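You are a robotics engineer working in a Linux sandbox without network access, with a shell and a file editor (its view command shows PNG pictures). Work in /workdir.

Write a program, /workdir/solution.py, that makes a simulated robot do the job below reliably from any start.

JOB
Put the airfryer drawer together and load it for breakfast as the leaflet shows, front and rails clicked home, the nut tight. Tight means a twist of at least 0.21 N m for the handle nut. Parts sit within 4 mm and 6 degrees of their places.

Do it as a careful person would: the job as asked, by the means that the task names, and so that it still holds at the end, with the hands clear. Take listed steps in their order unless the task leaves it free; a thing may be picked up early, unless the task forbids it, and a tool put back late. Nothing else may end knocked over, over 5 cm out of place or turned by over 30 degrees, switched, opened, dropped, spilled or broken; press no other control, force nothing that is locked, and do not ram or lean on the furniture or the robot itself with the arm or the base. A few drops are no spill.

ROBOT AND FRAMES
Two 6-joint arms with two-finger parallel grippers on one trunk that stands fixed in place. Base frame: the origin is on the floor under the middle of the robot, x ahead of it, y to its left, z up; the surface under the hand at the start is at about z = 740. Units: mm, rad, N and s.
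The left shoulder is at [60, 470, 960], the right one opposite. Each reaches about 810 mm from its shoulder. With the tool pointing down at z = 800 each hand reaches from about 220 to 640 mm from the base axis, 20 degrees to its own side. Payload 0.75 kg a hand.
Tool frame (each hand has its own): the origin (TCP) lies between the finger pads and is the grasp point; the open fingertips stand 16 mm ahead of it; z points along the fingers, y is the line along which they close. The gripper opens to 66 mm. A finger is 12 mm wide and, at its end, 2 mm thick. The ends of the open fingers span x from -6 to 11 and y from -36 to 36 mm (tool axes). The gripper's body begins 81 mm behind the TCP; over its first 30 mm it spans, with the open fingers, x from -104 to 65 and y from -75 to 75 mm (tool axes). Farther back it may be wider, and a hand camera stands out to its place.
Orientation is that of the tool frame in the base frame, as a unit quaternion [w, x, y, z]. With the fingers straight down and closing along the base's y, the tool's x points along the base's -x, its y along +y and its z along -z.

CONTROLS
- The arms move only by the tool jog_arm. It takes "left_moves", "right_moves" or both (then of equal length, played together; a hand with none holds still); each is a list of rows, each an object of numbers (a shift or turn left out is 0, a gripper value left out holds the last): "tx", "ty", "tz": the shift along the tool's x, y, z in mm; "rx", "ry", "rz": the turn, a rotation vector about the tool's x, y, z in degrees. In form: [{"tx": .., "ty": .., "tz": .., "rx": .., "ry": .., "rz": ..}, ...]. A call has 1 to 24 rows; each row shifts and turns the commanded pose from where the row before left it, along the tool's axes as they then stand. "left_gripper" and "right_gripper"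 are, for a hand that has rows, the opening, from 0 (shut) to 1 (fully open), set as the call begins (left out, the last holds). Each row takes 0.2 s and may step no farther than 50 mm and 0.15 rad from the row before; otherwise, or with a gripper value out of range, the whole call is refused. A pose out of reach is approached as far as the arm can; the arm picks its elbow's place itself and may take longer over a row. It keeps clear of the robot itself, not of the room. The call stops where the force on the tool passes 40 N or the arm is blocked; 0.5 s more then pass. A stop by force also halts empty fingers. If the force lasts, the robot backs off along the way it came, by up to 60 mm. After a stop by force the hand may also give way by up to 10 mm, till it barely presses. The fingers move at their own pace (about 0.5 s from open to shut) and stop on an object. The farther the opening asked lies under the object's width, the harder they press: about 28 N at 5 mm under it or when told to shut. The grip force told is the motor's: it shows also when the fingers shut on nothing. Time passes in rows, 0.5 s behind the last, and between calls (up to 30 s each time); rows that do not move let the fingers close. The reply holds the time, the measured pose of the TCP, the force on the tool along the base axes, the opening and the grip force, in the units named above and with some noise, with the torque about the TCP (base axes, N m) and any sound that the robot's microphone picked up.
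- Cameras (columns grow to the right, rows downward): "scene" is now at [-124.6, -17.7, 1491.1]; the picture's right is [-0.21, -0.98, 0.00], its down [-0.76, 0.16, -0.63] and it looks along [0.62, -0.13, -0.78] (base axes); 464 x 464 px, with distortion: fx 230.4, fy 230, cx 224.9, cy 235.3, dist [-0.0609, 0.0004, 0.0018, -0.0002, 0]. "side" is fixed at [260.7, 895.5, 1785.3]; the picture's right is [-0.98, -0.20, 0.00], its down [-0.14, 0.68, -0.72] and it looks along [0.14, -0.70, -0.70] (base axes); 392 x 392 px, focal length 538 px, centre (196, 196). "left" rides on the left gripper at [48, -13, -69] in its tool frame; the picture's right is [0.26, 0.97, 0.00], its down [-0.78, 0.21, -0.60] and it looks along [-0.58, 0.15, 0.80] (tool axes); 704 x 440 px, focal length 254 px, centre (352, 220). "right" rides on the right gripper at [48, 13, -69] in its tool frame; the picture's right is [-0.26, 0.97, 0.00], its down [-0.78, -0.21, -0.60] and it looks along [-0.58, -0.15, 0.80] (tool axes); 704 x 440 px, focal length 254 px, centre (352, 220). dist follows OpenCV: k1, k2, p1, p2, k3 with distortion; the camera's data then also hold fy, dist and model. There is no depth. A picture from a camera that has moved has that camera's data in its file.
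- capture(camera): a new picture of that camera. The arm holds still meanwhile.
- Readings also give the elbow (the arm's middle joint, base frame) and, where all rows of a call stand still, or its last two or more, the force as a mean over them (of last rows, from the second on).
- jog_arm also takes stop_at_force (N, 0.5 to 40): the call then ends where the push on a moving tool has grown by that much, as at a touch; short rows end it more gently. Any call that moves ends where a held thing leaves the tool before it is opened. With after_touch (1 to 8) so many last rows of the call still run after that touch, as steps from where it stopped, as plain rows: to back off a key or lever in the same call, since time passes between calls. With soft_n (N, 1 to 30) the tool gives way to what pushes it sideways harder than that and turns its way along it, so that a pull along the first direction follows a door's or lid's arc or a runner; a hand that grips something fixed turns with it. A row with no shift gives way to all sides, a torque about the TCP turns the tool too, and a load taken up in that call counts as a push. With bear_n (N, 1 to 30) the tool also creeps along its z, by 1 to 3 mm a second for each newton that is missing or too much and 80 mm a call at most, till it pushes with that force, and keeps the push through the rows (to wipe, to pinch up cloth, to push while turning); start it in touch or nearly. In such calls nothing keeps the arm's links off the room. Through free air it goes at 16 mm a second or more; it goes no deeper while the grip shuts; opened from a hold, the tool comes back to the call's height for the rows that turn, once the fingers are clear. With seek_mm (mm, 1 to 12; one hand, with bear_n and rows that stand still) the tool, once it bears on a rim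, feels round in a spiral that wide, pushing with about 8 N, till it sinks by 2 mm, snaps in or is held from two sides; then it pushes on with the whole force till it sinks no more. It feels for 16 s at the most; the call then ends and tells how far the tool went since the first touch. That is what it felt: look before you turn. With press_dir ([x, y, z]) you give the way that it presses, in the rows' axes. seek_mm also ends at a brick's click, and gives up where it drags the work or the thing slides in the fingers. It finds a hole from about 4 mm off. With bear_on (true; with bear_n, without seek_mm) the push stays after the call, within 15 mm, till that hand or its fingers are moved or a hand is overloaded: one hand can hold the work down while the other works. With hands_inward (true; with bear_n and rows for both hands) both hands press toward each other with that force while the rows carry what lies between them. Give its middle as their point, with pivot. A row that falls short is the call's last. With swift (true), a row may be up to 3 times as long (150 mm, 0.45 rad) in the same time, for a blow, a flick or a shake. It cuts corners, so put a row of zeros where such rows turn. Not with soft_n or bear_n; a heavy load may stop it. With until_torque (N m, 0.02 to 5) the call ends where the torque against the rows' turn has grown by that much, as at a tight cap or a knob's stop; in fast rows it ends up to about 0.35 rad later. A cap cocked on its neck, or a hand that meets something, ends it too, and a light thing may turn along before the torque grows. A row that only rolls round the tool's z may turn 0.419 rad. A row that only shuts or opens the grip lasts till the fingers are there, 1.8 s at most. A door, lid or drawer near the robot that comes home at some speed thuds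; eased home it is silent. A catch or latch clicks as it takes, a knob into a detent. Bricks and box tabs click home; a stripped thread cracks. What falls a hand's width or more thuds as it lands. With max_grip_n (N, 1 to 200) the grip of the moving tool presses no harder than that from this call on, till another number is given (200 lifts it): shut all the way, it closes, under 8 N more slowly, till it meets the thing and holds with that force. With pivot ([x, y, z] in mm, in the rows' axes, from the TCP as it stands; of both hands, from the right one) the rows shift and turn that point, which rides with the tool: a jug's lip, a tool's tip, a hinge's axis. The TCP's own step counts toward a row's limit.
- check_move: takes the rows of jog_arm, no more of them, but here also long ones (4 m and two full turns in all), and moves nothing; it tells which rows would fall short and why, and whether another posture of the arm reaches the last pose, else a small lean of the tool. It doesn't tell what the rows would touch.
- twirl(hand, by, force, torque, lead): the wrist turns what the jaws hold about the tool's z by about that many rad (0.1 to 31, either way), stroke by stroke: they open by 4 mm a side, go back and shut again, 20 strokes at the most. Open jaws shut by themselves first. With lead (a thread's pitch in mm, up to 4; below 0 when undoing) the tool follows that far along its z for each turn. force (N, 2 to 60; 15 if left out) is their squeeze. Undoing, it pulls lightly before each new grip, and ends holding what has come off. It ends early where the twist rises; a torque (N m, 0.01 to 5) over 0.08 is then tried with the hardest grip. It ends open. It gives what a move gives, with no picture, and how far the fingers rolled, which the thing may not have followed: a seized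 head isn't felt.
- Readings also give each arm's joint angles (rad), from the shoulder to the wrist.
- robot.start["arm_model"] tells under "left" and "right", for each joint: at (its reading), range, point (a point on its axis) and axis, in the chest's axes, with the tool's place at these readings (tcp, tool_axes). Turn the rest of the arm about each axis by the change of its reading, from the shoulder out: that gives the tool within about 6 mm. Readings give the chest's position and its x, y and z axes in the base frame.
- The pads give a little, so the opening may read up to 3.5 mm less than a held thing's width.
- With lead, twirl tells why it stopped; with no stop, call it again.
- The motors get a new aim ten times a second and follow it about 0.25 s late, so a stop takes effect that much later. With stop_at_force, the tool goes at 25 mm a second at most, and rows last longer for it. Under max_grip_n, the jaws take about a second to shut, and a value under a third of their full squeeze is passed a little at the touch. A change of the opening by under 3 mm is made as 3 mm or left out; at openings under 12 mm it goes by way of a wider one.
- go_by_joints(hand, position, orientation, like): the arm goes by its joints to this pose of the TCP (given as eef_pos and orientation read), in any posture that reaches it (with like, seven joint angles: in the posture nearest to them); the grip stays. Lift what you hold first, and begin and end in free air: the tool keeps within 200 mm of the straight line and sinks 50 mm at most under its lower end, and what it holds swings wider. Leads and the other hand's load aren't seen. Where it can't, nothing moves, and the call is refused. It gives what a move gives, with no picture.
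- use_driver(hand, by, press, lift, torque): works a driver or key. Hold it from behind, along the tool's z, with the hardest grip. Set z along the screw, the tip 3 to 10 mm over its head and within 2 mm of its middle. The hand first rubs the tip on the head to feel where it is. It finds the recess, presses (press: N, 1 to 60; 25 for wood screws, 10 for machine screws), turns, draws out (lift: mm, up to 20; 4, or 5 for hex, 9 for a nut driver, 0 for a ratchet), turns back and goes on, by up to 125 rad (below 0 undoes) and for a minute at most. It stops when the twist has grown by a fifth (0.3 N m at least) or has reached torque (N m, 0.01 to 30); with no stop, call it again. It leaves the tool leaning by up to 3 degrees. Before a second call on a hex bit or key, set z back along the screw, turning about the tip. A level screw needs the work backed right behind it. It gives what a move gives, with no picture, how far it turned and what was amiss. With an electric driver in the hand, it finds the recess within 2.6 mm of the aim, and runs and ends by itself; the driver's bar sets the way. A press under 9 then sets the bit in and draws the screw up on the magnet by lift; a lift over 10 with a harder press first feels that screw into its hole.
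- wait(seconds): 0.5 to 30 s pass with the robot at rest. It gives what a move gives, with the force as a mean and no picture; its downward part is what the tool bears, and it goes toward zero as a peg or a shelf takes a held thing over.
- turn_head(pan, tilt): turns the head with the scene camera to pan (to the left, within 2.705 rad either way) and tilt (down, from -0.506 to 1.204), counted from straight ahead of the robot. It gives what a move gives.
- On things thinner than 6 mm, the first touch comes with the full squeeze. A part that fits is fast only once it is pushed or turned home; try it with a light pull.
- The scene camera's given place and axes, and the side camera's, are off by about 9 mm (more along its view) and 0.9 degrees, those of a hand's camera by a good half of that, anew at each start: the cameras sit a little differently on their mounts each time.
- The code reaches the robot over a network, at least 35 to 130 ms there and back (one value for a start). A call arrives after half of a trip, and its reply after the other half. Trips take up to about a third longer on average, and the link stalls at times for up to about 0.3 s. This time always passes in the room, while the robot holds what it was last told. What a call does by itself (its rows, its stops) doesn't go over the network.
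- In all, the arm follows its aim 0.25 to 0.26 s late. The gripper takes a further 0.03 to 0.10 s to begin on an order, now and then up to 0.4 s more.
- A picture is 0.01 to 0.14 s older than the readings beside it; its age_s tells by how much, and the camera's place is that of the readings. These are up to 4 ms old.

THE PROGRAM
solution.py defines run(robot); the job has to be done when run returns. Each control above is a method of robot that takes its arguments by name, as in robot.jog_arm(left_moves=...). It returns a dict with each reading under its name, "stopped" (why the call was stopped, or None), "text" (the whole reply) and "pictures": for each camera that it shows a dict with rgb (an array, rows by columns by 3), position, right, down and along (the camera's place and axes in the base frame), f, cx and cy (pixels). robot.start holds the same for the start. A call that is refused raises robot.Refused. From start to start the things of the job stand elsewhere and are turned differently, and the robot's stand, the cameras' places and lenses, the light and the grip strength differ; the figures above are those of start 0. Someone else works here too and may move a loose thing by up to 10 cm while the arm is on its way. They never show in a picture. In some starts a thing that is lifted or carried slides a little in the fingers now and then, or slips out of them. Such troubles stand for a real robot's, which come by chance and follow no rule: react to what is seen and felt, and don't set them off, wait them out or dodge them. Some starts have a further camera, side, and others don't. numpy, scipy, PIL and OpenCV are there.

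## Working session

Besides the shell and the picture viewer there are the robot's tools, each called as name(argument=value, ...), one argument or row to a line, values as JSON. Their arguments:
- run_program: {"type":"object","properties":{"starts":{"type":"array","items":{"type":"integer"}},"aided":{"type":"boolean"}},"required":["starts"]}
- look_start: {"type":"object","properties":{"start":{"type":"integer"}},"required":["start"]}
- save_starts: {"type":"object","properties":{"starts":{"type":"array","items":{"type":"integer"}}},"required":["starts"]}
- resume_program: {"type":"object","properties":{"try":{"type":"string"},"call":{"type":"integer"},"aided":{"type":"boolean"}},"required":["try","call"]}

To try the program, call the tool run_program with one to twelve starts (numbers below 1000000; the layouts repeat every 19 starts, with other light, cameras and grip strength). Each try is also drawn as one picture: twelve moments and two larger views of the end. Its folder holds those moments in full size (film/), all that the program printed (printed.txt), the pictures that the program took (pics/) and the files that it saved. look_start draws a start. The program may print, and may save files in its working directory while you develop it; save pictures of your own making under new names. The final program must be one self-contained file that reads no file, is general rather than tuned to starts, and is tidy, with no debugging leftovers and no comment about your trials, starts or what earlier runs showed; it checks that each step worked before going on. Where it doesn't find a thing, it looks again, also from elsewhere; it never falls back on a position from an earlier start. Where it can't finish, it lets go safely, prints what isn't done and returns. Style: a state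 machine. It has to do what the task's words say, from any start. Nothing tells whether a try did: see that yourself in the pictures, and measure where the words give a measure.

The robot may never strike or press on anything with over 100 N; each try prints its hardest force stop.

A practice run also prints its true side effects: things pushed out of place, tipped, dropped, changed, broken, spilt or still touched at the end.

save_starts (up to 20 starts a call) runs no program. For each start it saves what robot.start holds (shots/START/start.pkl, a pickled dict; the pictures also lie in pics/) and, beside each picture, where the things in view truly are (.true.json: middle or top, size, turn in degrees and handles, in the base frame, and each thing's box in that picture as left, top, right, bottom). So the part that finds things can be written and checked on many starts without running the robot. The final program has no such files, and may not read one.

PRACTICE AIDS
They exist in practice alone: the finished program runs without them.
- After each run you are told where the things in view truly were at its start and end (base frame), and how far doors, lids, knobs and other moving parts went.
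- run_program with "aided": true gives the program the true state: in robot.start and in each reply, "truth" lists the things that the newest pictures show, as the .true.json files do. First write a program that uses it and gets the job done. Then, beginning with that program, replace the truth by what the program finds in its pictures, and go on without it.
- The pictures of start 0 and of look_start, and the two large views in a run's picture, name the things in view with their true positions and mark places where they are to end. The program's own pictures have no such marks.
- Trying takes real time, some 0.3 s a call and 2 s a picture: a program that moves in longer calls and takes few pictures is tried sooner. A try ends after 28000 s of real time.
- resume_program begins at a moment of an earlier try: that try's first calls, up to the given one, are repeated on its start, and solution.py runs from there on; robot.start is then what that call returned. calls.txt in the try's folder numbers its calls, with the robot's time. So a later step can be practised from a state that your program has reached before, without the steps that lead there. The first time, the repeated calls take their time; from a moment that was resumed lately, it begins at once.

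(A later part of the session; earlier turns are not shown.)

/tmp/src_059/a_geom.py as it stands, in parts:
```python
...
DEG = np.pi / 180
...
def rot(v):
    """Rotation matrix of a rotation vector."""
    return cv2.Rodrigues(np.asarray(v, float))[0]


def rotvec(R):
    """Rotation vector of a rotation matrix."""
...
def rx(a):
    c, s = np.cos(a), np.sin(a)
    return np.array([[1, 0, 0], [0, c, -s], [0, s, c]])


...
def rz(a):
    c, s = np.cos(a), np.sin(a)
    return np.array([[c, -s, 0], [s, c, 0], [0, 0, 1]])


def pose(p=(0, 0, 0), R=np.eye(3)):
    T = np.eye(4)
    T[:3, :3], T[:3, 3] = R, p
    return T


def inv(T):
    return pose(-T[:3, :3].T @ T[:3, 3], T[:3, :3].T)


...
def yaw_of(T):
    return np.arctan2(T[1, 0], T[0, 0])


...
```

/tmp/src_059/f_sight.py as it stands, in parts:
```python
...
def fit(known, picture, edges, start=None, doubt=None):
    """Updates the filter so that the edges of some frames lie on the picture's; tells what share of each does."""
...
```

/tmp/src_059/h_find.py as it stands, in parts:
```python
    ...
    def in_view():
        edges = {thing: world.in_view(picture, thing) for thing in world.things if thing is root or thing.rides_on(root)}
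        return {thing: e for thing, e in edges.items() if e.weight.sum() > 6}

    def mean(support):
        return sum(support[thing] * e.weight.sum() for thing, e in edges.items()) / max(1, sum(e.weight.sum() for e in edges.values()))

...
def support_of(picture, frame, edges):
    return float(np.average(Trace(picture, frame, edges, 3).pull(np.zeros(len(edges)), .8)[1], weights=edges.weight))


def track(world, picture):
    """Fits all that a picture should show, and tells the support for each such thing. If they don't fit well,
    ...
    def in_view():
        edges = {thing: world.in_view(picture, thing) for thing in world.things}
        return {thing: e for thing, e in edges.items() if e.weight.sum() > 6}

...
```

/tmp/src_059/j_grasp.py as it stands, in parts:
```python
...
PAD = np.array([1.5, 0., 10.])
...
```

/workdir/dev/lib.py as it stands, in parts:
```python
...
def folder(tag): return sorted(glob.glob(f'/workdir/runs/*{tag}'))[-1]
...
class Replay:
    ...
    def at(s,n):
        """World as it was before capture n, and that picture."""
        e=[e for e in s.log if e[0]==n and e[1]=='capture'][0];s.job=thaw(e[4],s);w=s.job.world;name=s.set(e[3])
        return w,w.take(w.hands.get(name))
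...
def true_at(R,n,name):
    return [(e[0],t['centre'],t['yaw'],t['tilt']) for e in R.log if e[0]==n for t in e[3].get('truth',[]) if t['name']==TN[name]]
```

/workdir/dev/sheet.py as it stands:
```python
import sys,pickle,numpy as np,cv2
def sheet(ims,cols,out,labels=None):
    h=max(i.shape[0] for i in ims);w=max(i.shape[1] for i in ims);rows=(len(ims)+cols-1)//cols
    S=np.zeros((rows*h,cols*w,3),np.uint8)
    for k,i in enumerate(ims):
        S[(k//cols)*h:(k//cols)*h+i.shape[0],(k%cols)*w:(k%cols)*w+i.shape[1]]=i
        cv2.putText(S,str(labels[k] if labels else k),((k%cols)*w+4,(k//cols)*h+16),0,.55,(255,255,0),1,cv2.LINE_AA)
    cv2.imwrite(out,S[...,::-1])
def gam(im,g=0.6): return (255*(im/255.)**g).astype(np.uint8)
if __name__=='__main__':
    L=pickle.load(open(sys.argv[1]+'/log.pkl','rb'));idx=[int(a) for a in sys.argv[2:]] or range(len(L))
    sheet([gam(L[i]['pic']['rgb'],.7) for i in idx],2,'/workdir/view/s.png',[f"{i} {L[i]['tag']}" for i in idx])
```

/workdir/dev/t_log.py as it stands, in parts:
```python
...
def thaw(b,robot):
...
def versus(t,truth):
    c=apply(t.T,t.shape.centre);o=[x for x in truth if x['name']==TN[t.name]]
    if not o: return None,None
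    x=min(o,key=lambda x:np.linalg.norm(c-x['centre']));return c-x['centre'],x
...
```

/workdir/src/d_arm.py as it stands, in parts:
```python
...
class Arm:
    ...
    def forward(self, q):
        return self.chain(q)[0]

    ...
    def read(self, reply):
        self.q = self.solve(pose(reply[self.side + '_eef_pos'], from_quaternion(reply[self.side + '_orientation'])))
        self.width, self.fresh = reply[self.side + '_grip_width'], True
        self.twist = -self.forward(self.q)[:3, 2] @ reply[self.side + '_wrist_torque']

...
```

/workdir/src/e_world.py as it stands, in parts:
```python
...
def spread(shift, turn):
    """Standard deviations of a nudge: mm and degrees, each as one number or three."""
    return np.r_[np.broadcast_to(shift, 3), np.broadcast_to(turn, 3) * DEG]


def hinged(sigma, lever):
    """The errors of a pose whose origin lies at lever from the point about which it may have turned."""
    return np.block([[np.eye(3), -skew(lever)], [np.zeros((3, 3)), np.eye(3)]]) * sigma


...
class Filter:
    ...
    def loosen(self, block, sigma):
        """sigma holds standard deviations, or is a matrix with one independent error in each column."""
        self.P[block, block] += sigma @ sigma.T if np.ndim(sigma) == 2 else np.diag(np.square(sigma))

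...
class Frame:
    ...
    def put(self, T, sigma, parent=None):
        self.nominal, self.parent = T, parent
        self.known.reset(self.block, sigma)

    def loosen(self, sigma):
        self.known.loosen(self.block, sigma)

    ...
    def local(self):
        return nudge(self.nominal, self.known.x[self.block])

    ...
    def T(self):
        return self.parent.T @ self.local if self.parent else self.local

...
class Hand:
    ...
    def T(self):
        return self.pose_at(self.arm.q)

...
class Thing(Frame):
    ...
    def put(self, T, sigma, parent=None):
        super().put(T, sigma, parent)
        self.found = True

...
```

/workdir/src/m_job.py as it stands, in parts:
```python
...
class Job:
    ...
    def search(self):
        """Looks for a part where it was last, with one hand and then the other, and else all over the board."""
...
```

View /workdir/view/s.png

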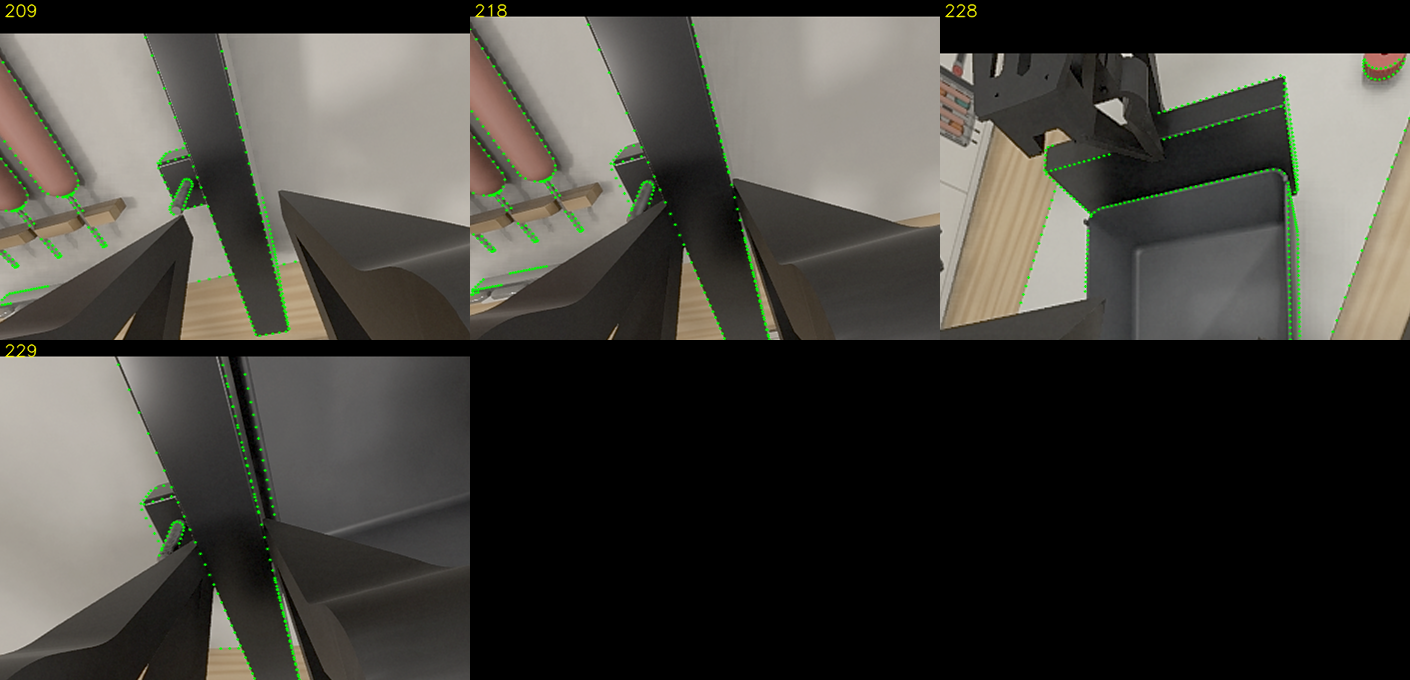

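```bash
cd /workdir; cat src/f_sight.py; sed -n '/^def regain/,/^def [a-z_]*(.*):$/p' src/h_find.py; sed -n '/^def track/,/^def [a-z_]*(.*):$/p' src/h_find.py
```

```text
# ---------------------------------------------------------------- pictures and the edges in them

BINS = 16

# Colours by their brightness and the logarithms of red over green and green over blue, all beside the board's white.
COLOURS = {'dark': lambda light, red, yellow: (light < .58) & (np.hypot(red, yellow) < .2),
           'black': lambda light, red, yellow: (light < .33) & (np.hypot(red, yellow) < .25),
           'charcoal': lambda light, red, yellow: (light < .38) & (np.hypot(red + .03, yellow + .05) < .11),
           'slate': lambda light, red, yellow: (light < .95) & (np.hypot(red + .03, yellow + .06) < .1),
           'grey': lambda light, red, yellow: np.hypot(red + .02, yellow + .03) < .13,
           'red': lambda light, red, yellow: (red > .6) & (yellow < .33),
           'pink': lambda light, red, yellow: (red > .3) & (red < .65) & (yellow > -.02) & (yellow < .25),
           'orange': lambda light, red, yellow: (red > .4) & (yellow > .42),
           'teal': lambda light, red, yellow: red < -.45}


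class Picture:
    def __init__(self, data, camera):
        self.camera, self.rgb = camera, np.asarray(data['rgb'])
        self.smooth = cv2.GaussianBlur(self.rgb.astype(np.float32), (0, 0), .6)
        self.size = np.array(self.rgb.shape[1::-1])
        self.focal = np.array([data['f'], data.get('fy', data['f'])])
        self.middle = np.array([data['cx'], data['cy']]) - .5
        self.bend = data.get('dist')
        grey = self.smooth.mean(2)
        self.grain = max(1.2, 4 * float(np.median(np.abs(grey[1:] - grey[:-1]))))
        self.blind, self._gaps, self._masks = None, None, {}

    def project(self, X):
        """Pixels of points in the camera's frame."""
        xy = X[..., :2] / np.maximum(X[..., 2:], 1.)
        if self.bend is not None:
            k1, k2, p1, p2 = self.bend[:4]
            x, y = np.clip(xy[..., 0], -1.6, 1.6), np.clip(xy[..., 1], -1.6, 1.6)
            r2 = x * x + y * y
            k = 1 + r2 * (k1 + r2 * k2)
            xy = np.stack([x * k + 2 * p1 * x * y + p2 * (r2 + 2 * x * x), y * k + 2 * p2 * x * y + p1 * (r2 + 2 * y * y)], -1)
        return xy * self.focal + self.middle

    def within(self, uv, border=3):
        return np.all((uv > border) & (uv < self.size - 1 - border), -1)

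    def colour_at(self, uv):
        uv = np.clip(np.round(uv).astype(int), 0, self.size - 1)
        return self.smooth[uv[..., 1], uv[..., 0]]

    def free(self, uv):
        """Whether pixels lie in the picture and outside its blind spots."""
        if self.blind is None:
            return self.within(uv)
        pixel = np.clip(uv + .5, 0, self.size - 1).astype(int)
        return self.within(uv) & ~self.blind[pixel[..., 1], pixel[..., 0]]

    def shows(self, colour, uv, slack=0):
        """Whether there is a colour at pixels, or within slack of them."""
        if (colour, slack) not in self._masks:
            rgb = (self.smooth + 2) / self.camera.white
            mask = COLOURS[colour](rgb.mean(2), np.log(rgb[..., 0] / rgb[..., 1]), np.log(rgb[..., 1] / rgb[..., 2]))
            if colour == 'grey':
                mask &= self.gaps.min(0) < 9
            self._masks[colour, slack] = cv2.dilate(mask.astype(np.uint8), np.ones((2 * slack + 1,) * 2)) > 0
        pixel = np.clip(uv + .5, 0, self.size - 1).astype(int)
        return self._masks[colour, slack][pixel[..., 1], pixel[..., 0]]

    def edges_across(self, uv, normal, tone, reach):
        """For each pixel, the places along its normal where an edge crosses, and how clear each is."""
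        s = np.arange(-reach - 1, reach + 1.01, .5)
        profile = 0
        for aside in (-1.5, 0, 1.5):
            p = ((uv + aside * normal[:, ::-1] * [-1, 1])[:, None] + s[:, None] * normal[:, None]).astype(np.float32)
            profile = profile + cv2.remap(self.smooth, p, None, cv2.INTER_LINEAR, borderMode=cv2.BORDER_REPLICATE) / 3
        step = profile[:, 2:] - profile[:, :-2]
        light = step.mean(2)
        hue = np.linalg.norm(step - light[..., None], axis=2)
        g = np.hypot(np.where(light * tone[:, None] > 0, .3 * light, light), .8 * hue)
        before, here, after = g[:, :-2], g[:, 1:-1], g[:, 2:]
        place = s[2:-2] + .5 * np.clip(.5 * (before - after) / np.minimum(before - 2 * here + after, -1e-6), -.5, .5)
        contrast = here / (self.grain + .04 * profile[:, 2:-2].mean(2))
        return place, ((here > before) & (here >= after)) * contrast ** 2 / (1 + contrast ** 2)

    @property
    def gaps(self):
        """Each pixel's distance to the next edge: by the way to its light side, then by its direction alone."""
        if self._gaps is None:
            dx, dy = (cv2.Sobel(self.smooth, cv2.CV_32F, *way, scale=.125) for way in ((1, 0), (0, 1)))
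            best = np.argmax(dx * dx + dy * dy, 2)[..., None]
            scale = 100 / (self.grain + .04 * self.smooth.mean(2))
            dx, dy = (np.take_along_axis(d, best, 2)[..., 0] * scale for d in (dx, dy))
            edge = cv2.Canny(*(np.clip(d, -3e4, 3e4).astype(np.int16) for d in (dx, dy)), 90, 140, L2gradient=True) > 0
            turn = np.arctan2(dy, dx) * BINS / (2 * np.pi)
            gaps = [cv2.distanceTransform((~(edge & (np.abs(wrap(turn - b, BINS)) < .9))).astype(np.uint8), cv2.DIST_L2, 3)
                    for b in range(BINS)]
            self._gaps = np.minimum(gaps + [np.minimum(gaps[b], gaps[b - BINS // 2]) for b in range(BINS)], 60)
        return self._gaps

    def match(self, edges, poses, blur):
        """How well edges lie on the picture's own, for each of many poses of their frame in the camera's."""
        scores = []
        for T in np.array_split(poses.astype(np.float32), len(poses) // 2000 + 1):
            turn = T[:, :3, :3].transpose(0, 2, 1)
            X = edges.point.astype(np.float32) @ turn + T[:, None, :3, 3]
            across = np.cross(X, edges.along.astype(np.float32) @ turn)
            across *= np.sign(np.sum(across * (edges.out.astype(np.float32) @ turn), -1, keepdims=True))
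            way = np.round(np.arctan2(across[..., 1], across[..., 0]) * BINS / (2 * np.pi)).astype(int)
            layer = np.where(edges.tone == 0, BINS + way % BINS, (way + (edges.tone > 0) * (BINS // 2)) % BINS)
            uv = self.project(X)
            pixel = np.clip(uv + .5, 0, self.size - 1).astype(int)
            near = np.exp(-.5 * np.square(self.gaps[layer, pixel[..., 1], pixel[..., 0]] / blur))
            scores.append(np.where(self.free(uv), near, .35) @ edges.weight / edges.weight.sum())
        return np.concatenate(scores)


class Edges:
    """Samples of edges in some frame: each one's point, direction, way out of the part, tone and weight."""

    def __init__(self, point, along, out, tone, weight):
        self.point, self.along, self.out, self.tone, self.weight = point, along, out, tone, weight

    def __len__(self):
        return len(self.point)

    def pick(self, chosen):
        return Edges(self.point[chosen], self.along[chosen], self.out[chosen], self.tone[chosen], self.weight[chosen])

    def thinned(self, most):
        """At most so many samples of equal weight."""
        total = np.cumsum(self.weight)
        if len(self) <= most:
            return self
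        few = self.pick(np.searchsorted(total, (np.arange(most) + .5) / most * total[-1]))
        few.weight = np.full(most, total[-1] / most)
        return few

    def moved(self, T):
        return Edges(apply(T, self.point), self.along @ T[:3, :3].T, self.out @ T[:3, :3].T, self.tone, self.weight)

    @staticmethod
    def joined(many):
        return Edges(*(np.concatenate([getattr(e, key) for e in many]) for key in ('point', 'along', 'out', 'tone', 'weight')))


def edges_of(shape, eye, focal):
    """The edges that a shape shows to an eye in its frame, weighted by their length in pixels."""
    view = eye - shape.point
    first, second = np.sum(unit(view) * shape.n1, 1), np.sum(unit(view) * shape.n2, 1)
    mark = shape.sharp < 0
    crease = (first > 0) & (second > 0) & (shape.sharp > 0)
    pixels = focal * shape.length * np.linalg.norm(np.cross(unit(view), shape.along), axis=1) / np.linalg.norm(view, axis=1)
    edges = Edges(shape.point, shape.along, shape.n1 * ~mark[:, None] + shape.n2, np.where(crease, 0, shape.tone),
                  np.where(crease, shape.sharp, 1) * shape.weight * np.minimum(pixels, 8) / 8)
    edges = edges.pick(np.where(mark, first > .15, crease | (first * second < 0)))
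    return edges.pick(~shape.hides(eye, edges.point))


def finger_edges(width, eye):
    """The edges of both fingers in the tool's frame, but for the inner ones of a finger that turns its face away."""
    rows = []
    for k in (1, -1):
        for n, (a, b, out) in enumerate(FINGER_EDGES):
            if n == 2 or k * eye[1] < width / 2 - 8:
                for t in np.linspace(.04, .96, 5 if n == 0 else 14):
                    rows.append(np.r_[(a + (b - a) * t + [0, width / 2, 0]) * [1, k, 1], unit(b - a) * [1, k, 1], out])
    rows = np.array(rows)
    return Edges(rows[:, :3], rows[:, 3:6], rows[:, 6:], np.full(len(rows), -1), np.ones(len(rows)))


class Trace:
    """The edges of one frame in one picture, as the filter now has them, and the picture's edges beside them."""

    def __init__(self, picture, frame, edges, reach=0):
        C, room = picture.camera.T, edges.moved(frame.T)
        X = apply(inv(C), room.point)
        uv = picture.project(X)
        along = unit(picture.project(X + .1 * room.along @ C[:3, :3]) - uv)
        normal = along[:, ::-1] * [-1, 1]
        normal *= np.sign(np.sum(normal * (picture.project(X + .1 * room.out @ C[:3, :3]) - uv), 1) + 1e-12)[:, None]
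        slope = picture.focal[0] / X[:, 2:] * np.c_[normal, -np.sum(normal * X[:, :2], 1) / X[:, 2]] @ C[:3, :3].T
        self.J, self.weight = np.c_[slope, np.cross(room.point - CENTRE, slope)], edges.weight
        self.G = frame.motion() - picture.camera.motion()
        if reach:
            self.place, self.clear = picture.edges_across(uv, normal, edges.tone, reach)

    def doubt(self, P):
        """By how many pixels the edges may be off."""
        return np.sqrt(np.average(np.sum(self.J @ (self.G @ P @ self.G.T) * self.J, 1), weights=self.weight))

    def pull(self, shift, blur):
        """Where the picture's edges draw each sample from the given shift, and how surely."""
        off = self.place - shift[:, None]
        near = self.clear * np.exp(-.5 * np.square(off / blur))
        total = near.sum(1)
        return shift + (near * off).sum(1) / (total + 1e-9), total / (total + .15)


def fit(known, picture, edges, start=None, doubt=None):
    """Updates the filter so that the edges of some frames lie on the picture's; tells what share of each does."""
    prior, frames = known.x.copy(), list(edges)
    if start is not None:
        known.x = start.copy()
    blurs = np.array([np.clip(doubt or Trace(picture, f, edges[f]).doubt(known.P), 1.2, 7) for f in frames])
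    while True:
        traces = [Trace(picture, f, edges[f], int(2.5 * b + 1.5)) for f, b in zip(frames, blurs)]
        G = np.vstack([t.G for t in traces])
        cross = known.P @ G.T
        S, linear, shift = G @ cross, G @ (known.x - prior), np.zeros(len(G))
        for _ in range(4):
            H, b, support = np.zeros((len(G), len(G))), np.zeros(len(G)), {}
            for k, (frame, trace, blur) in enumerate(zip(frames, traces, blurs)):
                own = slice(6 * k, 6 * k + 6)
                target, sure = trace.pull(trace.J @ shift[own], blur)
                support[frame] = float(np.average(sure, weights=trace.weight))
                weight = sure * trace.weight / blur ** 2 / (1 + trace.weight.sum() / 150)
                H[own, own], b[own] = trace.J.T @ (trace.J * weight[:, None]), trace.J.T @ (weight * target)
            gain = np.linalg.inv(np.eye(len(G)) + H @ S)
            change = cross @ (gain @ (b + H @ linear))
            shift = G @ change - linear
        known.x = prior + change
        if blurs.max() <= .8:
            P = known.P - cross @ gain @ H @ cross.T
            known.P = (P + P.T) / 2
            return support
        blurs = np.maximum(blurs * .72, .8)
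def regain(world, picture, root, sigma, enough=1.):
    """Seeks a part or a hand that may have shifted by sigma, with all that rides on it, unless it has enough support.
    Keeps the new fit if that is the better one, and tells the support."""
    def in_view():
        edges = {thing: world.in_view(picture, thing) for thing in world.things if thing is root or thing.rides_on(root)}
        return {thing: e for thing, e in edges.items() if e.weight.sum() > 6}

    def mean(support):
        return sum(support[thing] * e.weight.sum() for thing, e in edges.items()) / max(1, sum(e.weight.sum() for e in edges.values()))

    known, edges = world.known, in_view()
    before, old = (known.x.copy(), known.P.copy()), mean({thing: support_of(picture, thing, e) for thing, e in edges.items()})
    if not edges or old > enough:
        return old
    root.loosen(sigma)
    acquire(world, picture, edges)
    edges = in_view()
    new = mean(fit(known, picture, edges, doubt=1.5)) if edges else 0.
    if new < old + .06:
        known.x, known.P = before
    return max(old, new)


def support_of(picture, frame, edges):
def track(world, picture):
    """Fits all that a picture should show, and tells the support for each such thing. If they don't fit well,
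    it tries what comes of doubting the camera's place."""
    known, results = world.known, []
    before = known.x.copy(), known.P.copy()
    for doubted in (False, True):
        if doubted:
            known.x, known.P = before
            picture.camera.parent.loosen(spread(7., 1.5))
        seen = register(world, picture)
        loose = [sighting for thing, sighting in seen.items() if not thing.carried]
        evidence, amount = sum(each.evidence for each in loose), sum(each.amount for each in loose)
        results.append((evidence - doubted * (4 + .03 * amount), known.x, known.P, seen))
        if evidence >= .27 * amount or picture.camera.parent is None:
            break
    _, known.x, known.P, seen = max(results, key=lambda result: result[0])
    if picture.camera.parent and world.board in seen and seen[world.board].share > FAIR:
        world.allow_for_shove(picture.camera.parent)
    return seen


def register(world, picture):
```

```bash
cd /workdir/dev; export OMP_NUM_THREADS=1 OPENBLAS_NUM_THREADS=1 PYTHONPATH=.:$PYTHONPATH; sed -n '/^def acquire/,/^def regain/p' ../src/h_find.py; sed -n '/^def register/,/^def [a-z_]*(.*):$/p' ../src/h_find.py; sed -n '/^def hinged/,/^def /p' ../src/*.py | head -8; cat > /tmp/f.py <<'E'
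from lib import *
tag=sys.argv[1];R=Replay(tag)
for n in map(int,sys.argv[2:]):
    print(n,true_at(R,n,'front'))
    out=[]
    for lean in np.arange(-5,5.1,1.):
        w,p=R.at(n);f=w.front;h=f.parent
        if not isinstance(h,Hand): break
        L=f.local;now=rotvec((h.grasp.T).T[:3,:3]@L[:3,:3].T)
        g=inv(h.T)@f.T@h.grasp.T;cur=rotvec(g[:3,:3])[0]
        L2=pose(PAD)@pose(R=rx(lean*DEG-cur))@pose(-PAD)@L
        f.put(L2,hinged(spread((1.5,.4,1.5),(.05,3.,1.)),L2[:3,3]-PAD),h)
        e=w.in_view(p,f);s=fit(w.known,p,{f:e},doubt=1.5)[f];e=w.in_view(p,f);s2=support_of(p,f,e)
        g=inv(h.T)@f.T@h.grasp.T
        out.append(f'{lean:.0f}:{s2:.2f}/{e.weight.sum():.0f}(t{np.arccos(f.T[2,2])/DEG:.1f})')
    print('  ',' '.join(out))
E
python3 /tmp/f.py 065_start1010 218 220 229
```

```text
def acquire(world, picture, edges):
    """Fits edges that may be far off, all by the same motion: many such motions are tried first."""
    known, C = world.known, picture.camera.T
    G = next(iter(edges)).motion() - picture.camera.motion()
    S = G @ known.P @ G.T + np.diag(spread(.01, .001) ** 2)
    root = np.linalg.cholesky(S)
    room = Edges.joined([e.moved(pose(-CENTRE) @ frame.T) for frame, e in edges.items()]).thinned(90)
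    draws = world.rng.normal(size=(4000, 6)) * 1.2
    for blur, step in ((9, .45), (6, .3), (4, .2), (3, .12), (2, 0)):
        scores = picture.match(room, inv(C) @ nudged(pose(CENTRE), draws @ root.T), blur) - .004 * np.sum(draws ** 2, 1)
        best = draws[distinct(draws, scores, .8, 25 if step else 3)]
        draws = np.vstack([best, np.repeat(best, 60, 0) + world.rng.normal(size=(60 * len(best), 6)) * step])
    return best_fit(known, picture, edges, [known.x + known.P @ G.T @ np.linalg.solve(S, root @ d) for d in best], 2.5)


def regain(world, picture, root, sigma, enough=1.):
def register(world, picture):
    def in_view():
        edges = {thing: world.in_view(picture, thing) for thing in world.things}
        return {thing: e for thing, e in edges.items() if e.weight.sum() > 6}

    known, edges = world.known, in_view()
    loose = {thing: e for thing, e in edges.items() if not thing.carried}
    if not loose or min(Trace(picture, thing, e).doubt(known.P) for thing, e in loose.items()) < 3.5:
        return settle_on(known, picture, edges, None)
    before = known.x.copy(), known.P.copy()
    acquire(world, picture, loose)
    start, edges = known.x, in_view()
    known.x, known.P = before
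    return settle_on(known, picture, edges, 2., start)


def settle_on(known, picture, edges, doubt, start=None):
def hinged(sigma, lever):
    """The errors of a pose whose origin lies at lever from the point about which it may have turned."""
    return np.block([[np.eye(3), -skew(lever)], [np.zeros((3, 3)), np.eye(3)]]) * sigma


def twist(origin, R=np.eye(3)):
218 [(218, [546.0, -298.0, 817.0], -90.0, 1)]
   -5:0.58/83(t4.9) -4:0.56/82(t3.9) -3:0.58/85(t3.0) -2:0.60/86(t2.3) -1:0.61/85(t1.6) 0:0.71/90(t1.2) 1:0.76/90(t1.7) 2:0.75/93(t2.3) 3:0.73/81(t3.4) 4:0.72/80(t4.3) 5:0.72/80(t5.3)
220 [(220, [469.0, -151.0, 841.0], -70.0, 4)]
   -5:0.64/83(t10.0) -4:0.72/79(t8.9) -3:0.73/85(t8.0) -2:0.62/86(t7.0) -1:0.61/86(t6.0) 0:0.77/90(t4.8) 1:0.82/92(t4.2) 2:0.76/93(t2.9) 3:0.75/81(t2.1) 4:0.74/80(t1.1) 5:0.72/80(t0.5)
229 [(229, [470.0, -141.0, 824.0], -70.0, 5)]
   -5:0.68/82(t10.9) -4:0.69/71(t9.8) -3:0.69/69(t8.8) -2:0.70/70(t7.8) -1:0.61/86(t6.7) 0:0.78/90(t5.6) 1:0.81/91(t4.9) 2:0.76/91(t3.9) 3:0.72/81(t2.8) 4:0.73/80(t1.8) 5:0.71/80(t0.8)
```

```bash
cd /workdir/dev; export OMP_NUM_THREADS=1 OPENBLAS_NUM_THREADS=1 PYTHONPATH=.:$PYTHONPATH; cat > /tmp/f.py <<'E'
from lib import *
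np.set_printoptions(precision=1,suppress=True,linewidth=200)
tag=sys.argv[1];R=Replay(tag)
def up(T): return (rz(-yaw_of(T))@T[:3,2])[:2]/DEG
for n in map(int,sys.argv[2:]):
    e=[e for e in R.log if e[0]==n][0];t=[t for t in e[3]['truth'] if t['name']=='drawer front'][0]
    w,p=R.at(n);f=w.front;h=f.parent
    print(n,t['tilt'],np.diff(t['foot_top_z']),t['size'],'before: up',up(f.T),'grip',rotvec((inv(h.T)@f.T@h.grasp.T)[:3,:3])/DEG,'hand up',up(h.T@inv(h.grasp.T)),'read',up(h.arm.forward(h.arm.q)@inv(h.grasp.T)))
    f.loosen(hinged(spread((1., .3, 1.), (2., 3., 1.)), f.local[:3,3]-PAD)*(p.camera is h.camera))
    s=track(w,p);print('    after: up',up(f.T),'grip',rotvec((inv(h.T)@f.T@h.grasp.T)[:3,:3])/DEG,'hand up',up(h.T@inv(h.grasp.T)),f'{s[f].share:.2f}')
E
python3 /tmp/f.py 065_start1010 218 220 223 224 228 229
```

```text
218 1 [88.] [48.0, 170.0, 84.0] before: up [-0.2  0.8] grip [0.  0.3 0. ] hand up [-0.2  0.5] read [-0.2  0.8]
    after: up [-2.7  1. ] grip [ 2.7  0.6 -0. ] hand up [-0.1  0.4] 0.75
220 4 [89.] [48.0, 170.0, 84.0] before: up [2.3 0.4] grip [ 2.7  0.7 -0. ] hand up [ 5.  -0.2] read [4.9 0.4]
    after: up [2.2 0.6] grip [2.7 0.8 0. ] hand up [ 4.9 -0.2] 0.77
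223 4 [87.] [48.0, 170.0, 84.0] before: up [2.3 0.4] grip [ 2.7  0.7 -0. ] hand up [ 4.9 -0.4] read [4.9 0.3]
    after: up [2.2 0.2] grip [ 2.7  0.6 -0. ] hand up [ 4.8 -0.4] 0.77
224 4 [87.] [48.0, 170.0, 84.0] before: up [2.1 0.1] grip [ 2.7  0.6 -0. ] hand up [ 4.8 -0.4] read [4.9 0.3]
    after: up [2.2 0.3] grip [2.6 0.7 0. ] hand up [ 4.8 -0.4] 0.76
228 5 [89.] [48.0, 170.0, 84.0] before: up [ 3.  -0.2] grip [ 2.7  0.6 -0. ] hand up [ 5.7 -0.8] read [ 5.8 -0.1]
    after: up [ 3.  -0.4] grip [ 2.7  0.5 -0. ] hand up [ 5.7 -0.9] 0.80
229 5 [89.] [48.0, 170.0, 84.0] before: up [ 3.  -0.4] grip [ 2.7  0.5 -0. ] hand up [ 5.7 -0.9] read [ 5.8 -0.1]
    after: up [ 3.  -0.3] grip [ 2.7  0.6 -0. ] hand up [ 5.7 -0.9] 0.76
```

```bash
cd /workdir/dev; export OMP_NUM_THREADS=1 OPENBLAS_NUM_THREADS=1 PYTHONPATH=.:$PYTHONPATH; cat > /tmp/g.py <<'E'
from lib import *
np.set_printoptions(precision=1,suppress=True,linewidth=200)
def up(T): return (rz(-yaw_of(T))@T[:3,2])[:2]/DEG
for tag in sys.argv[1:]:
    import re
    tr=open(folder(tag)+'/trace.txt').read();out=[]
    R=Replay(tag)
    for n,name in re.findall(r'\[(\d+)\] == (drag|fit_in|arrange|push_home)',tr)[:7]:
        w=thaw(open(folder(tag)+f'/state_{n}.pk','rb').read(),R).world
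        out.append(f'{n}{name[:4]}{up(w.pan.T)}')
    print(tag[-4:],'board',up(w.board.T),' '.join(out))
E
python3 /tmp/g.py $(ls ../runs | grep ^065); sed -n '/^def at_rest/,/^def [a-z_]*(.*):$/p;/^def resting_doubt/,/^def [a-z_]*(.*):$/p' ../src/h_find.py
```

```text
1001 board [-0. -0.] 33arra[-0.5  0.7] 44arra[-0.1  0. ] 66arra[-0.1  0.1] 90arra[-0. -0.] 110arra[ 0. -0.] 110drag[ 0. -0.] 177arra[-1.9 -0.1]
1007 board [-0. -0.] 33arra[-0.1 -0. ] 58arra[-0.1  0.1] 84arra[-0.1  0.1] 126arra[0.  0.1] 150arra[0.  0.1] 150drag[0.  0.1] 186arra[ 0.8 -0.5]
1010 board [ 0. -0.] 33arra[0. 0.] 59arra[-0.1 -0. ] 102arra[-0. -0.] 102drag[-0. -0.] 163arra[2.  0.1] 163drag[2.  0.1] 204arra[2.3 0.1]
1011 board [-0. -0.] 31arra[-0.   0.1] 53arra[0.2 0.5] 78arra[-0.1  0.5] 78drag[-0.1  0.5] 120arra[ 0.6 -0.4] 134fit_[ 0.6 -0.4] 167push[0.1 0.2]
t323 board [-0. -0.] 33arra[-0.  -0.1] 55arra[0. 0.] 79arra[ 0.1 -0.2] 115arra[ 0.2 -0.1] 140arra[ 0.1 -0.1] 140drag[ 0.1 -0.1] 176arra[ 0.4 -0.1]
t403 board [-0. -0.] 33arra[0.2 0.1] 50arra[-0.1  0.4] 90arra[-0.   0.4] 105arra[0.  0.4] 129arra[0.  0.5] 129drag[0.  0.5] 165arra[-0.3 -0.2]
t413 board [-0.  0.] 31arra[-2.1  0.5] 56arra[-1.5  0.1] 83arra[-1.1  0. ] 83drag[-1.1  0. ] 137arra[2.  0.3] 149fit_[2.  0.3] 173fit_[0.7 0.5]
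t419 board [-0. -0.] 34arra[0.1 0.1] 56arra[0.1 0.1] 79arra[0.  0.2] 103arra[-0.1  0.4] 103drag[-0.1  0.4] 146arra[0.2 0.6] 160fit_[0.3 0.6]
t427 board [-0. -0.] 31arra[ 0.1 -0.8] 56arra[ 0.1 -0.8] 82arra[ 0.1 -0.4] 99arra[ 0.  -0.4] 137arra[ 0.1 -0.4] 137drag[ 0.1 -0.4] 197arra[ 3.2 -0.3]
t437 board [-0.  0.] 32arra[-0.   0.2] 58arra[ 0.2 -0. ] 82arra[0.2 0.1] 119arra[0.2 0.1] 119drag[0.2 0.1] 163arra[ 0.8 -0.9] 176fit_[ 0.4 -0.4]
t441 board [-0. -0.] 33arra[-0.1 -0. ] 59arra[-0. -0.] 83arra[ 0.1 -0.2] 83drag[ 0.1 -0.2] 127arra[ 0.7 -0.3] 140fit_[ 0.7 -0.3] 170push[ 1.1 -0.2]
t456 board [-0. -0.] 33arra[-0.1  0. ] 55arra[0. 0.] 82arra[-0.   0.2] 88arra[0.  0.2] 134arra[0.1 0.1] 134drag[0.1 0.1] 174arra[ 0.3 -0.3]
def at_rest(world, part):
    """The pose in which a part comes to stand that is let go upright."""
    x, y, _ = part.middle[:, None]
    return on_top(world, part.kind, part.kind.rests[0][0], x, y, np.array([yaw_of(part.T)]))[0]


def resting_doubt(world, thing, T):
def resting_doubt(world, thing, T):
    """How unsure a part's pose is that was just seen or put there; near the board's edge it may be tilted."""
    corners = apply(inv(world.board.T) @ T, thing.shape.all)
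    beyond = np.max(np.abs(corners[:, :2]) - BOARD_HALF, 1)
    if beyond.min() < 8 and beyond.max() > -3:
        return spread((4, 4, 2), (*[min(8, 300 / thing.shape.radius)] * 2, 4))
    return spread((4, 4, .3), (.5, .5, 4))


def rate(picture, kind, poses, blur):
```

```bash
cd /workdir/dev; export OMP_NUM_THREADS=1 OPENBLAS_NUM_THREADS=1 PYTHONPATH=.:$PYTHONPATH; cat > /tmp/h.py <<'E'
from lib import *
import re
np.set_printoptions(precision=1,suppress=True,linewidth=200)
def up(T): return (rz(-yaw_of(T))@T[:3,2])[:2]/DEG
rows=[]
for tag in sys.argv[1:]:
    tr=open(folder(tag)+'/trace.txt').read()
    m=re.search(r'\[(\d+)\] == fit_in front.*?\[(\d+)\] == insert',tr,re.S)
    if not m or not tr.startswith('[0]'): continue
    R=Replay(tag);n=int(m.group(2))
    try: w=thaw(open(folder(tag)+f'/state_{n}.pk','rb').read(),R).world
    except Exception as e: continue
    f=w.front;h=f.parent
    e=[e for e in R.log if e[0]==n][0];t=[t for t in e[3].get('truth',[]) if t['name']=='drawer front']
    if not t or not isinstance(h,Hand): continue
    t=t[0];hu=up(h.T@inv(h.grasp.T));fu=up(f.T);roll=(np.diff(t['foot_top_z'])[0]-84-.34*t['tilt'])/170/DEG
    g=inv(h.T)@f.T@h.grasp.T
    print(tag[2:3]+tag[-4:],h.arm.side[0],f"side{h.grasp.T[0,1]:+.0f} lean{np.arccos(-h.grasp.T[2,2])/DEG:.0f} hand {hu[0]:+.1f} front {fu[0]:+.1f},{fu[1]:+.1f} in grip {fu[0]-hu[0]:+.1f} pan {up(w.pan.T)[0]:+.1f} true t{t['tilt']} roll {roll:.1f}")
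E
python3 /tmp/h.py $(ls ../runs | grep '^065\|^056\|^054\|^053')
```

```text
3t423 r side+1 lean0 hand +0.6 front +1.4,-0.4 in grip +0.8 pan +0.3 true t1 roll 1.2
3t424 r side-1 lean0 hand +0.5 front +0.3,-0.7 in grip -0.2 pan -0.3 true t1 roll 0.6
3t425 r side-1 lean0 hand +1.6 front -0.2,+0.3 in grip -1.8 pan -1.1 true t3 roll 0.7
3t426 r side+1 lean10 hand -1.0 front +0.7,-1.4 in grip +1.8 pan +0.2 true t1 roll 1.2
3t427 r side-1 lean0 hand +2.6 front +0.5,-0.1 in grip -2.2 pan +1.6 true t2 roll 0.4
3t428 r side-1 lean0 hand +1.3 front -0.2,-0.1 in grip -1.4 pan -0.1 true t0 roll 0.0
3t429 r side-1 lean0 hand +4.3 front +0.7,-0.6 in grip -3.6 pan -0.0 true t5 roll 1.4
3t430 r side+1 lean0 hand -1.1 front +2.2,-0.4 in grip +3.3 pan +2.9 true t0 roll 0.3
3t431 r side-1 lean0 hand +0.8 front +0.1,-0.5 in grip -0.8 pan -0.3 true t0 roll 0.3
3t432 r side-1 lean0 hand -0.4 front -0.7,+0.6 in grip -0.3 pan -0.3 true t1 roll 0.6
3t434 l side+1 lean0 hand +3.2 front +2.5,-1.1 in grip -0.7 pan +0.5 true t3 roll 1.7
3t436 r side+1 lean0 hand +0.0 front +0.7,-0.6 in grip +0.7 pan +0.6 true t1 roll 0.6
4t424 r side-1 lean0 hand +0.6 front +0.7,-1.3 in grip +0.0 pan -0.0 true t2 roll 1.1
4t429 r side+1 lean0 hand -0.8 front -1.4,+1.1 in grip -0.6 pan -1.0 true t2 roll 1.5
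4t430 r side+1 lean0 hand -1.3 front +2.1,-1.1 in grip +3.5 pan +1.3 true t1 roll 1.2
4t437 r side-1 lean0 hand +3.4 front -0.4,-1.0 in grip -3.8 pan -0.2 true t3 roll 1.3
4t439 r side-1 lean0 hand +0.9 front +0.7,-0.2 in grip -0.2 pan -1.5 true t1 roll 0.9
4t441 r side-1 lean0 hand -0.2 front -0.5,-0.7 in grip -0.3 pan +0.9 true t1 roll 0.6
4t442 r side+1 lean0 hand -4.1 front -1.6,-0.4 in grip +2.4 pan -0.5 true t3 roll 1.0
4t444 r side-1 lean0 hand +1.9 front +2.2,-0.7 in grip +0.3 pan +2.3 true t3 roll 1.0
4t448 r side+1 lean0 hand -2.8 front -2.0,-0.9 in grip +0.8 pan -0.2 true t4 roll 1.2
4t451 r side-1 lean0 hand +1.6 front -2.5,-0.4 in grip -4.1 pan -1.6 true t2 roll 0.8
4t453 l side-1 lean0 hand +0.8 front +0.5,-0.0 in grip -0.3 pan +0.0 true t0 roll 0.3
6t424 r side-1 lean0 hand +0.5 front +0.5,-0.6 in grip -0.0 pan -0.3 true t1 roll 0.6
6t429 r side+1 lean0 hand +2.7 front +2.1,+1.0 in grip -0.6 pan +0.8 true t2 roll 1.5
6t437 r side-1 lean0 hand +3.9 front -0.3,-0.1 in grip -4.2 pan -0.4 true t4 roll 0.6
6t439 r side-1 lean0 hand +2.3 front -0.9,-0.3 in grip -3.2 pan -0.5 true t5 roll 0.8
6t444 r side-1 lean0 hand -1.9 front -1.1,-1.0 in grip +0.9 pan -0.1 true t1 roll 0.6
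6t454 r side-1 lean0 hand +2.5 front +0.1,+0.1 in grip -2.3 pan -0.1 true t3 roll 0.7
6t455 r side+1 lean0 hand +0.6 front +1.1,-0.5 in grip +0.4 pan +0.5 true t1 roll 0.9
6t456 r side-1 lean0 hand +1.1 front +0.5,-0.4 in grip -0.6 pan +1.6 true t1 roll 0.6
6t457 r side-1 lean10 hand -0.7 front -0.8,-0.0 in grip -0.1 pan -0.8 true t0 roll 0.0
6t458 r side-1 lean0 hand +1.6 front -0.1,-0.3 in grip -1.7 pan +0.1 true t2 roll 0.8
6t459 r side-1 lean0 hand +5.0 front +2.2,-0.2 in grip -2.8 pan +1.3 true t5 roll 1.1
51001 r side-1 lean0 hand -2.3 front -2.3,+0.1 in grip +0.0 pan -2.3 true t2 roll 0.4
51007 r side-1 lean0 hand -0.7 front +0.7,-1.0 in grip +1.4 pan +1.6 true t1 roll 1.2
51010 r side-1 lean0 hand +4.8 front +2.1,+0.2 in grip -2.7 pan +3.3 true t4 roll 0.6
51011 r side-1 lean0 hand +2.5 front +0.5,-0.5 in grip -2.1 pan +0.3 true t3 roll 0.7
5t323 r side-1 lean0 hand -1.1 front +0.4,-0.6 in grip +1.5 pan +2.0 true t1 roll 0.2
5t403 r side-1 lean0 hand +1.2 front +0.1,-0.6 in grip -1.1 pan +0.3 true t2 roll 0.8
5t413 r side-1 lean0 hand +5.7 front +1.9,+0.3 in grip -3.8 pan +1.0 true t5 roll 0.8
5t419 r side-1 lean10 hand +3.4 front -0.6,+2.2 in grip -4.0 pan -0.2 true t4 roll 2.6
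5t427 r side-1 lean0 hand +3.1 front +0.9,+0.1 in grip -2.2 pan +0.2 true t2 roll 0.4
5t437 r side-1 lean0 hand +3.8 front -0.3,-0.9 in grip -4.1 pan -0.0 true t5 roll 1.4
5t441 r side-1 lean0 hand +1.6 front +1.4,-0.3 in grip -0.2 pan +0.9 true t1 roll 0.2
5t456 r side-1 lean0 hand +1.2 front +0.4,-0.8 in grip -0.8 pan +0.2 true t1 roll 0.6
```

```bash
cd /workdir/dev; export OMP_NUM_THREADS=1 OPENBLAS_NUM_THREADS=1 PYTHONPATH=.:$PYTHONPATH; cat > /tmp/h.py <<'E'
from lib import *
import re
np.set_printoptions(precision=1,suppress=True,linewidth=200)
rows={}
for tag in sys.argv[1:]:
    tr=open(folder(tag)+'/trace.txt').read()
    if not tr.startswith('[0]'): continue
    R=Replay(tag);LOG={e[0]:e for e in R.log}
    for m in re.finditer(r'\[(\d+)\] == fit_in ([a-z ]+?) \(.*?\[(\d+)\] == (\w+)',tr,re.S):
        if m.group(4)!='insert': continue
        n=int(m.group(3))
        try: j=thaw(open(folder(tag)+f'/state_{n}.pk','rb').read(),R);w=j.world
        except Exception as e: continue
        f=j.plan.part;h=f.parent
        if not isinstance(h,Hand) or f.kind.name in('spit','front'): continue
        d,t=versus(f,LOG[n][3].get('truth',[]))
        if t is None or np.linalg.norm(d)>25: continue
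        g=rotvec((inv(h.T)@f.T@h.grasp.T)[:3,:3])/DEG
        ideal=h.T@pose(PAD)@pose(R=rot(np.array([0,g[1],0])*DEG))@pose(-PAD)@inv(h.grasp.T)
        rows.setdefault(f.kind.name,[]).append((g[0],g[2],np.arccos(f.T[2,2])/DEG,np.arccos(ideal[2,2])/DEG,t['tilt'],np.arccos(w.pan.T[2,2])/DEG))
for k,v in rows.items():
    v=np.array(v);print(k,len(v),'lean mean/sd',v[:,0].mean().round(1),v[:,0].std().round(1),'twist sd',v[:,1].std().round(1),'rms est-true',np.sqrt(np.mean((v[:,2]-v[:,4])**2)).round(2),'rms square-true',np.sqrt(np.mean((v[:,3]-v[:,4])**2)).round(2),'true mean/max',v[:,4].mean().round(1),v[:,4].max(),'pan tilt',v[:,5].mean().round(1),v[:,5].max().round(1))
    print('  ',' '.join(f'{a:+.1f}:{c:.1f}/{d:.1f}/{e:.0f}' for a,b,c,d,e,_ in v[np.argsort(-np.abs(v[:,0]))[:10]]))
E
python3 /tmp/h.py $(ls ../runs | grep '^056\|^054\|^053')
```

```text
handle 32 lean mean/sd 0.5 1.8 twist sd 0.1 rms est-true 0.65 rms square-true 1.81 true mean/max 1.2 4.0 pan tilt 0.5 2.0
   +9.7:0.7/9.8/0 +2.1:1.0/2.4/3 +1.2:1.1/0.9/1 +1.2:0.7/1.4/2 -0.8:1.3/0.9/1 +0.8:1.2/1.4/1 -0.7:1.1/0.9/1 -0.6:0.9/0.3/1 +0.5:1.0/1.2/1 +0.4:1.2/1.5/1
nut 32 lean mean/sd -0.0 0.9 twist sd 0.1 rms est-true 1.13 rms square-true 1.04 true mean/max 1.3 3.0 pan tilt 0.5 1.8
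   +2.2:1.5/0.8/1 -1.9:1.9/1.9/2 +1.5:0.4/1.3/2 +1.3:0.4/0.9/2 -1.3:1.5/2.1/2 +1.2:1.2/1.8/3 +1.1:1.7/2.5/1 +1.0:1.4/1.5/1 -0.9:0.4/1.2/2 -0.9:2.3/2.4/2
plate 32 lean mean/sd 0.1 0.2 twist sd 0.1 rms est-true 0.41 rms square-true 0.42 true mean/max 0.6 2.0 pan tilt 0.5 1.2
   +0.6:0.6/1.2/1 -0.5:0.5/0.2/1 +0.5:0.8/1.1/1 +0.4:0.7/1.0/1 +0.4:1.3/1.3/1 +0.3:0.5/0.7/0 +0.3:0.6/0.6/0 +0.2:0.9/0.9/1 +0.2:1.4/1.3/1 -0.2:0.5/0.5/0
mould 134 lean mean/sd 0.0 0.8 twist sd 0.2 rms est-true 0.58 rms square-true 0.7 true mean/max 0.9 5.0 pan tilt 0.3 0.8
   -2.2:0.7/2.9/2 -2.1:0.5/2.4/1 +1.7:0.8/2.2/1 +1.7:0.8/2.6/1 +1.7:2.7/3.3/2 -1.5:0.2/1.8/1 +1.5:0.5/1.7/0 +1.4:1.8/1.9/3 +1.4:0.7/1.1/0 -1.4:0.5/1.0/1
rail 66 lean mean/sd 0.3 1.3 twist sd 0.3 rms est-true 1.04 rms square-true 0.63 true mean/max 2.0 9.0 pan tilt 0.3 0.7
   +3.8:1.9/3.5/4 +3.5:1.3/4.3/5 +3.0:2.7/3.8/7 -2.9:3.7/3.6/4 +2.9:6.2/6.5/8 -2.9:1.5/2.4/2 +2.2:0.2/2.2/2 +2.0:0.2/2.0/1 +1.9:1.3/2.0/2 -1.8:0.4/2.0/2
```

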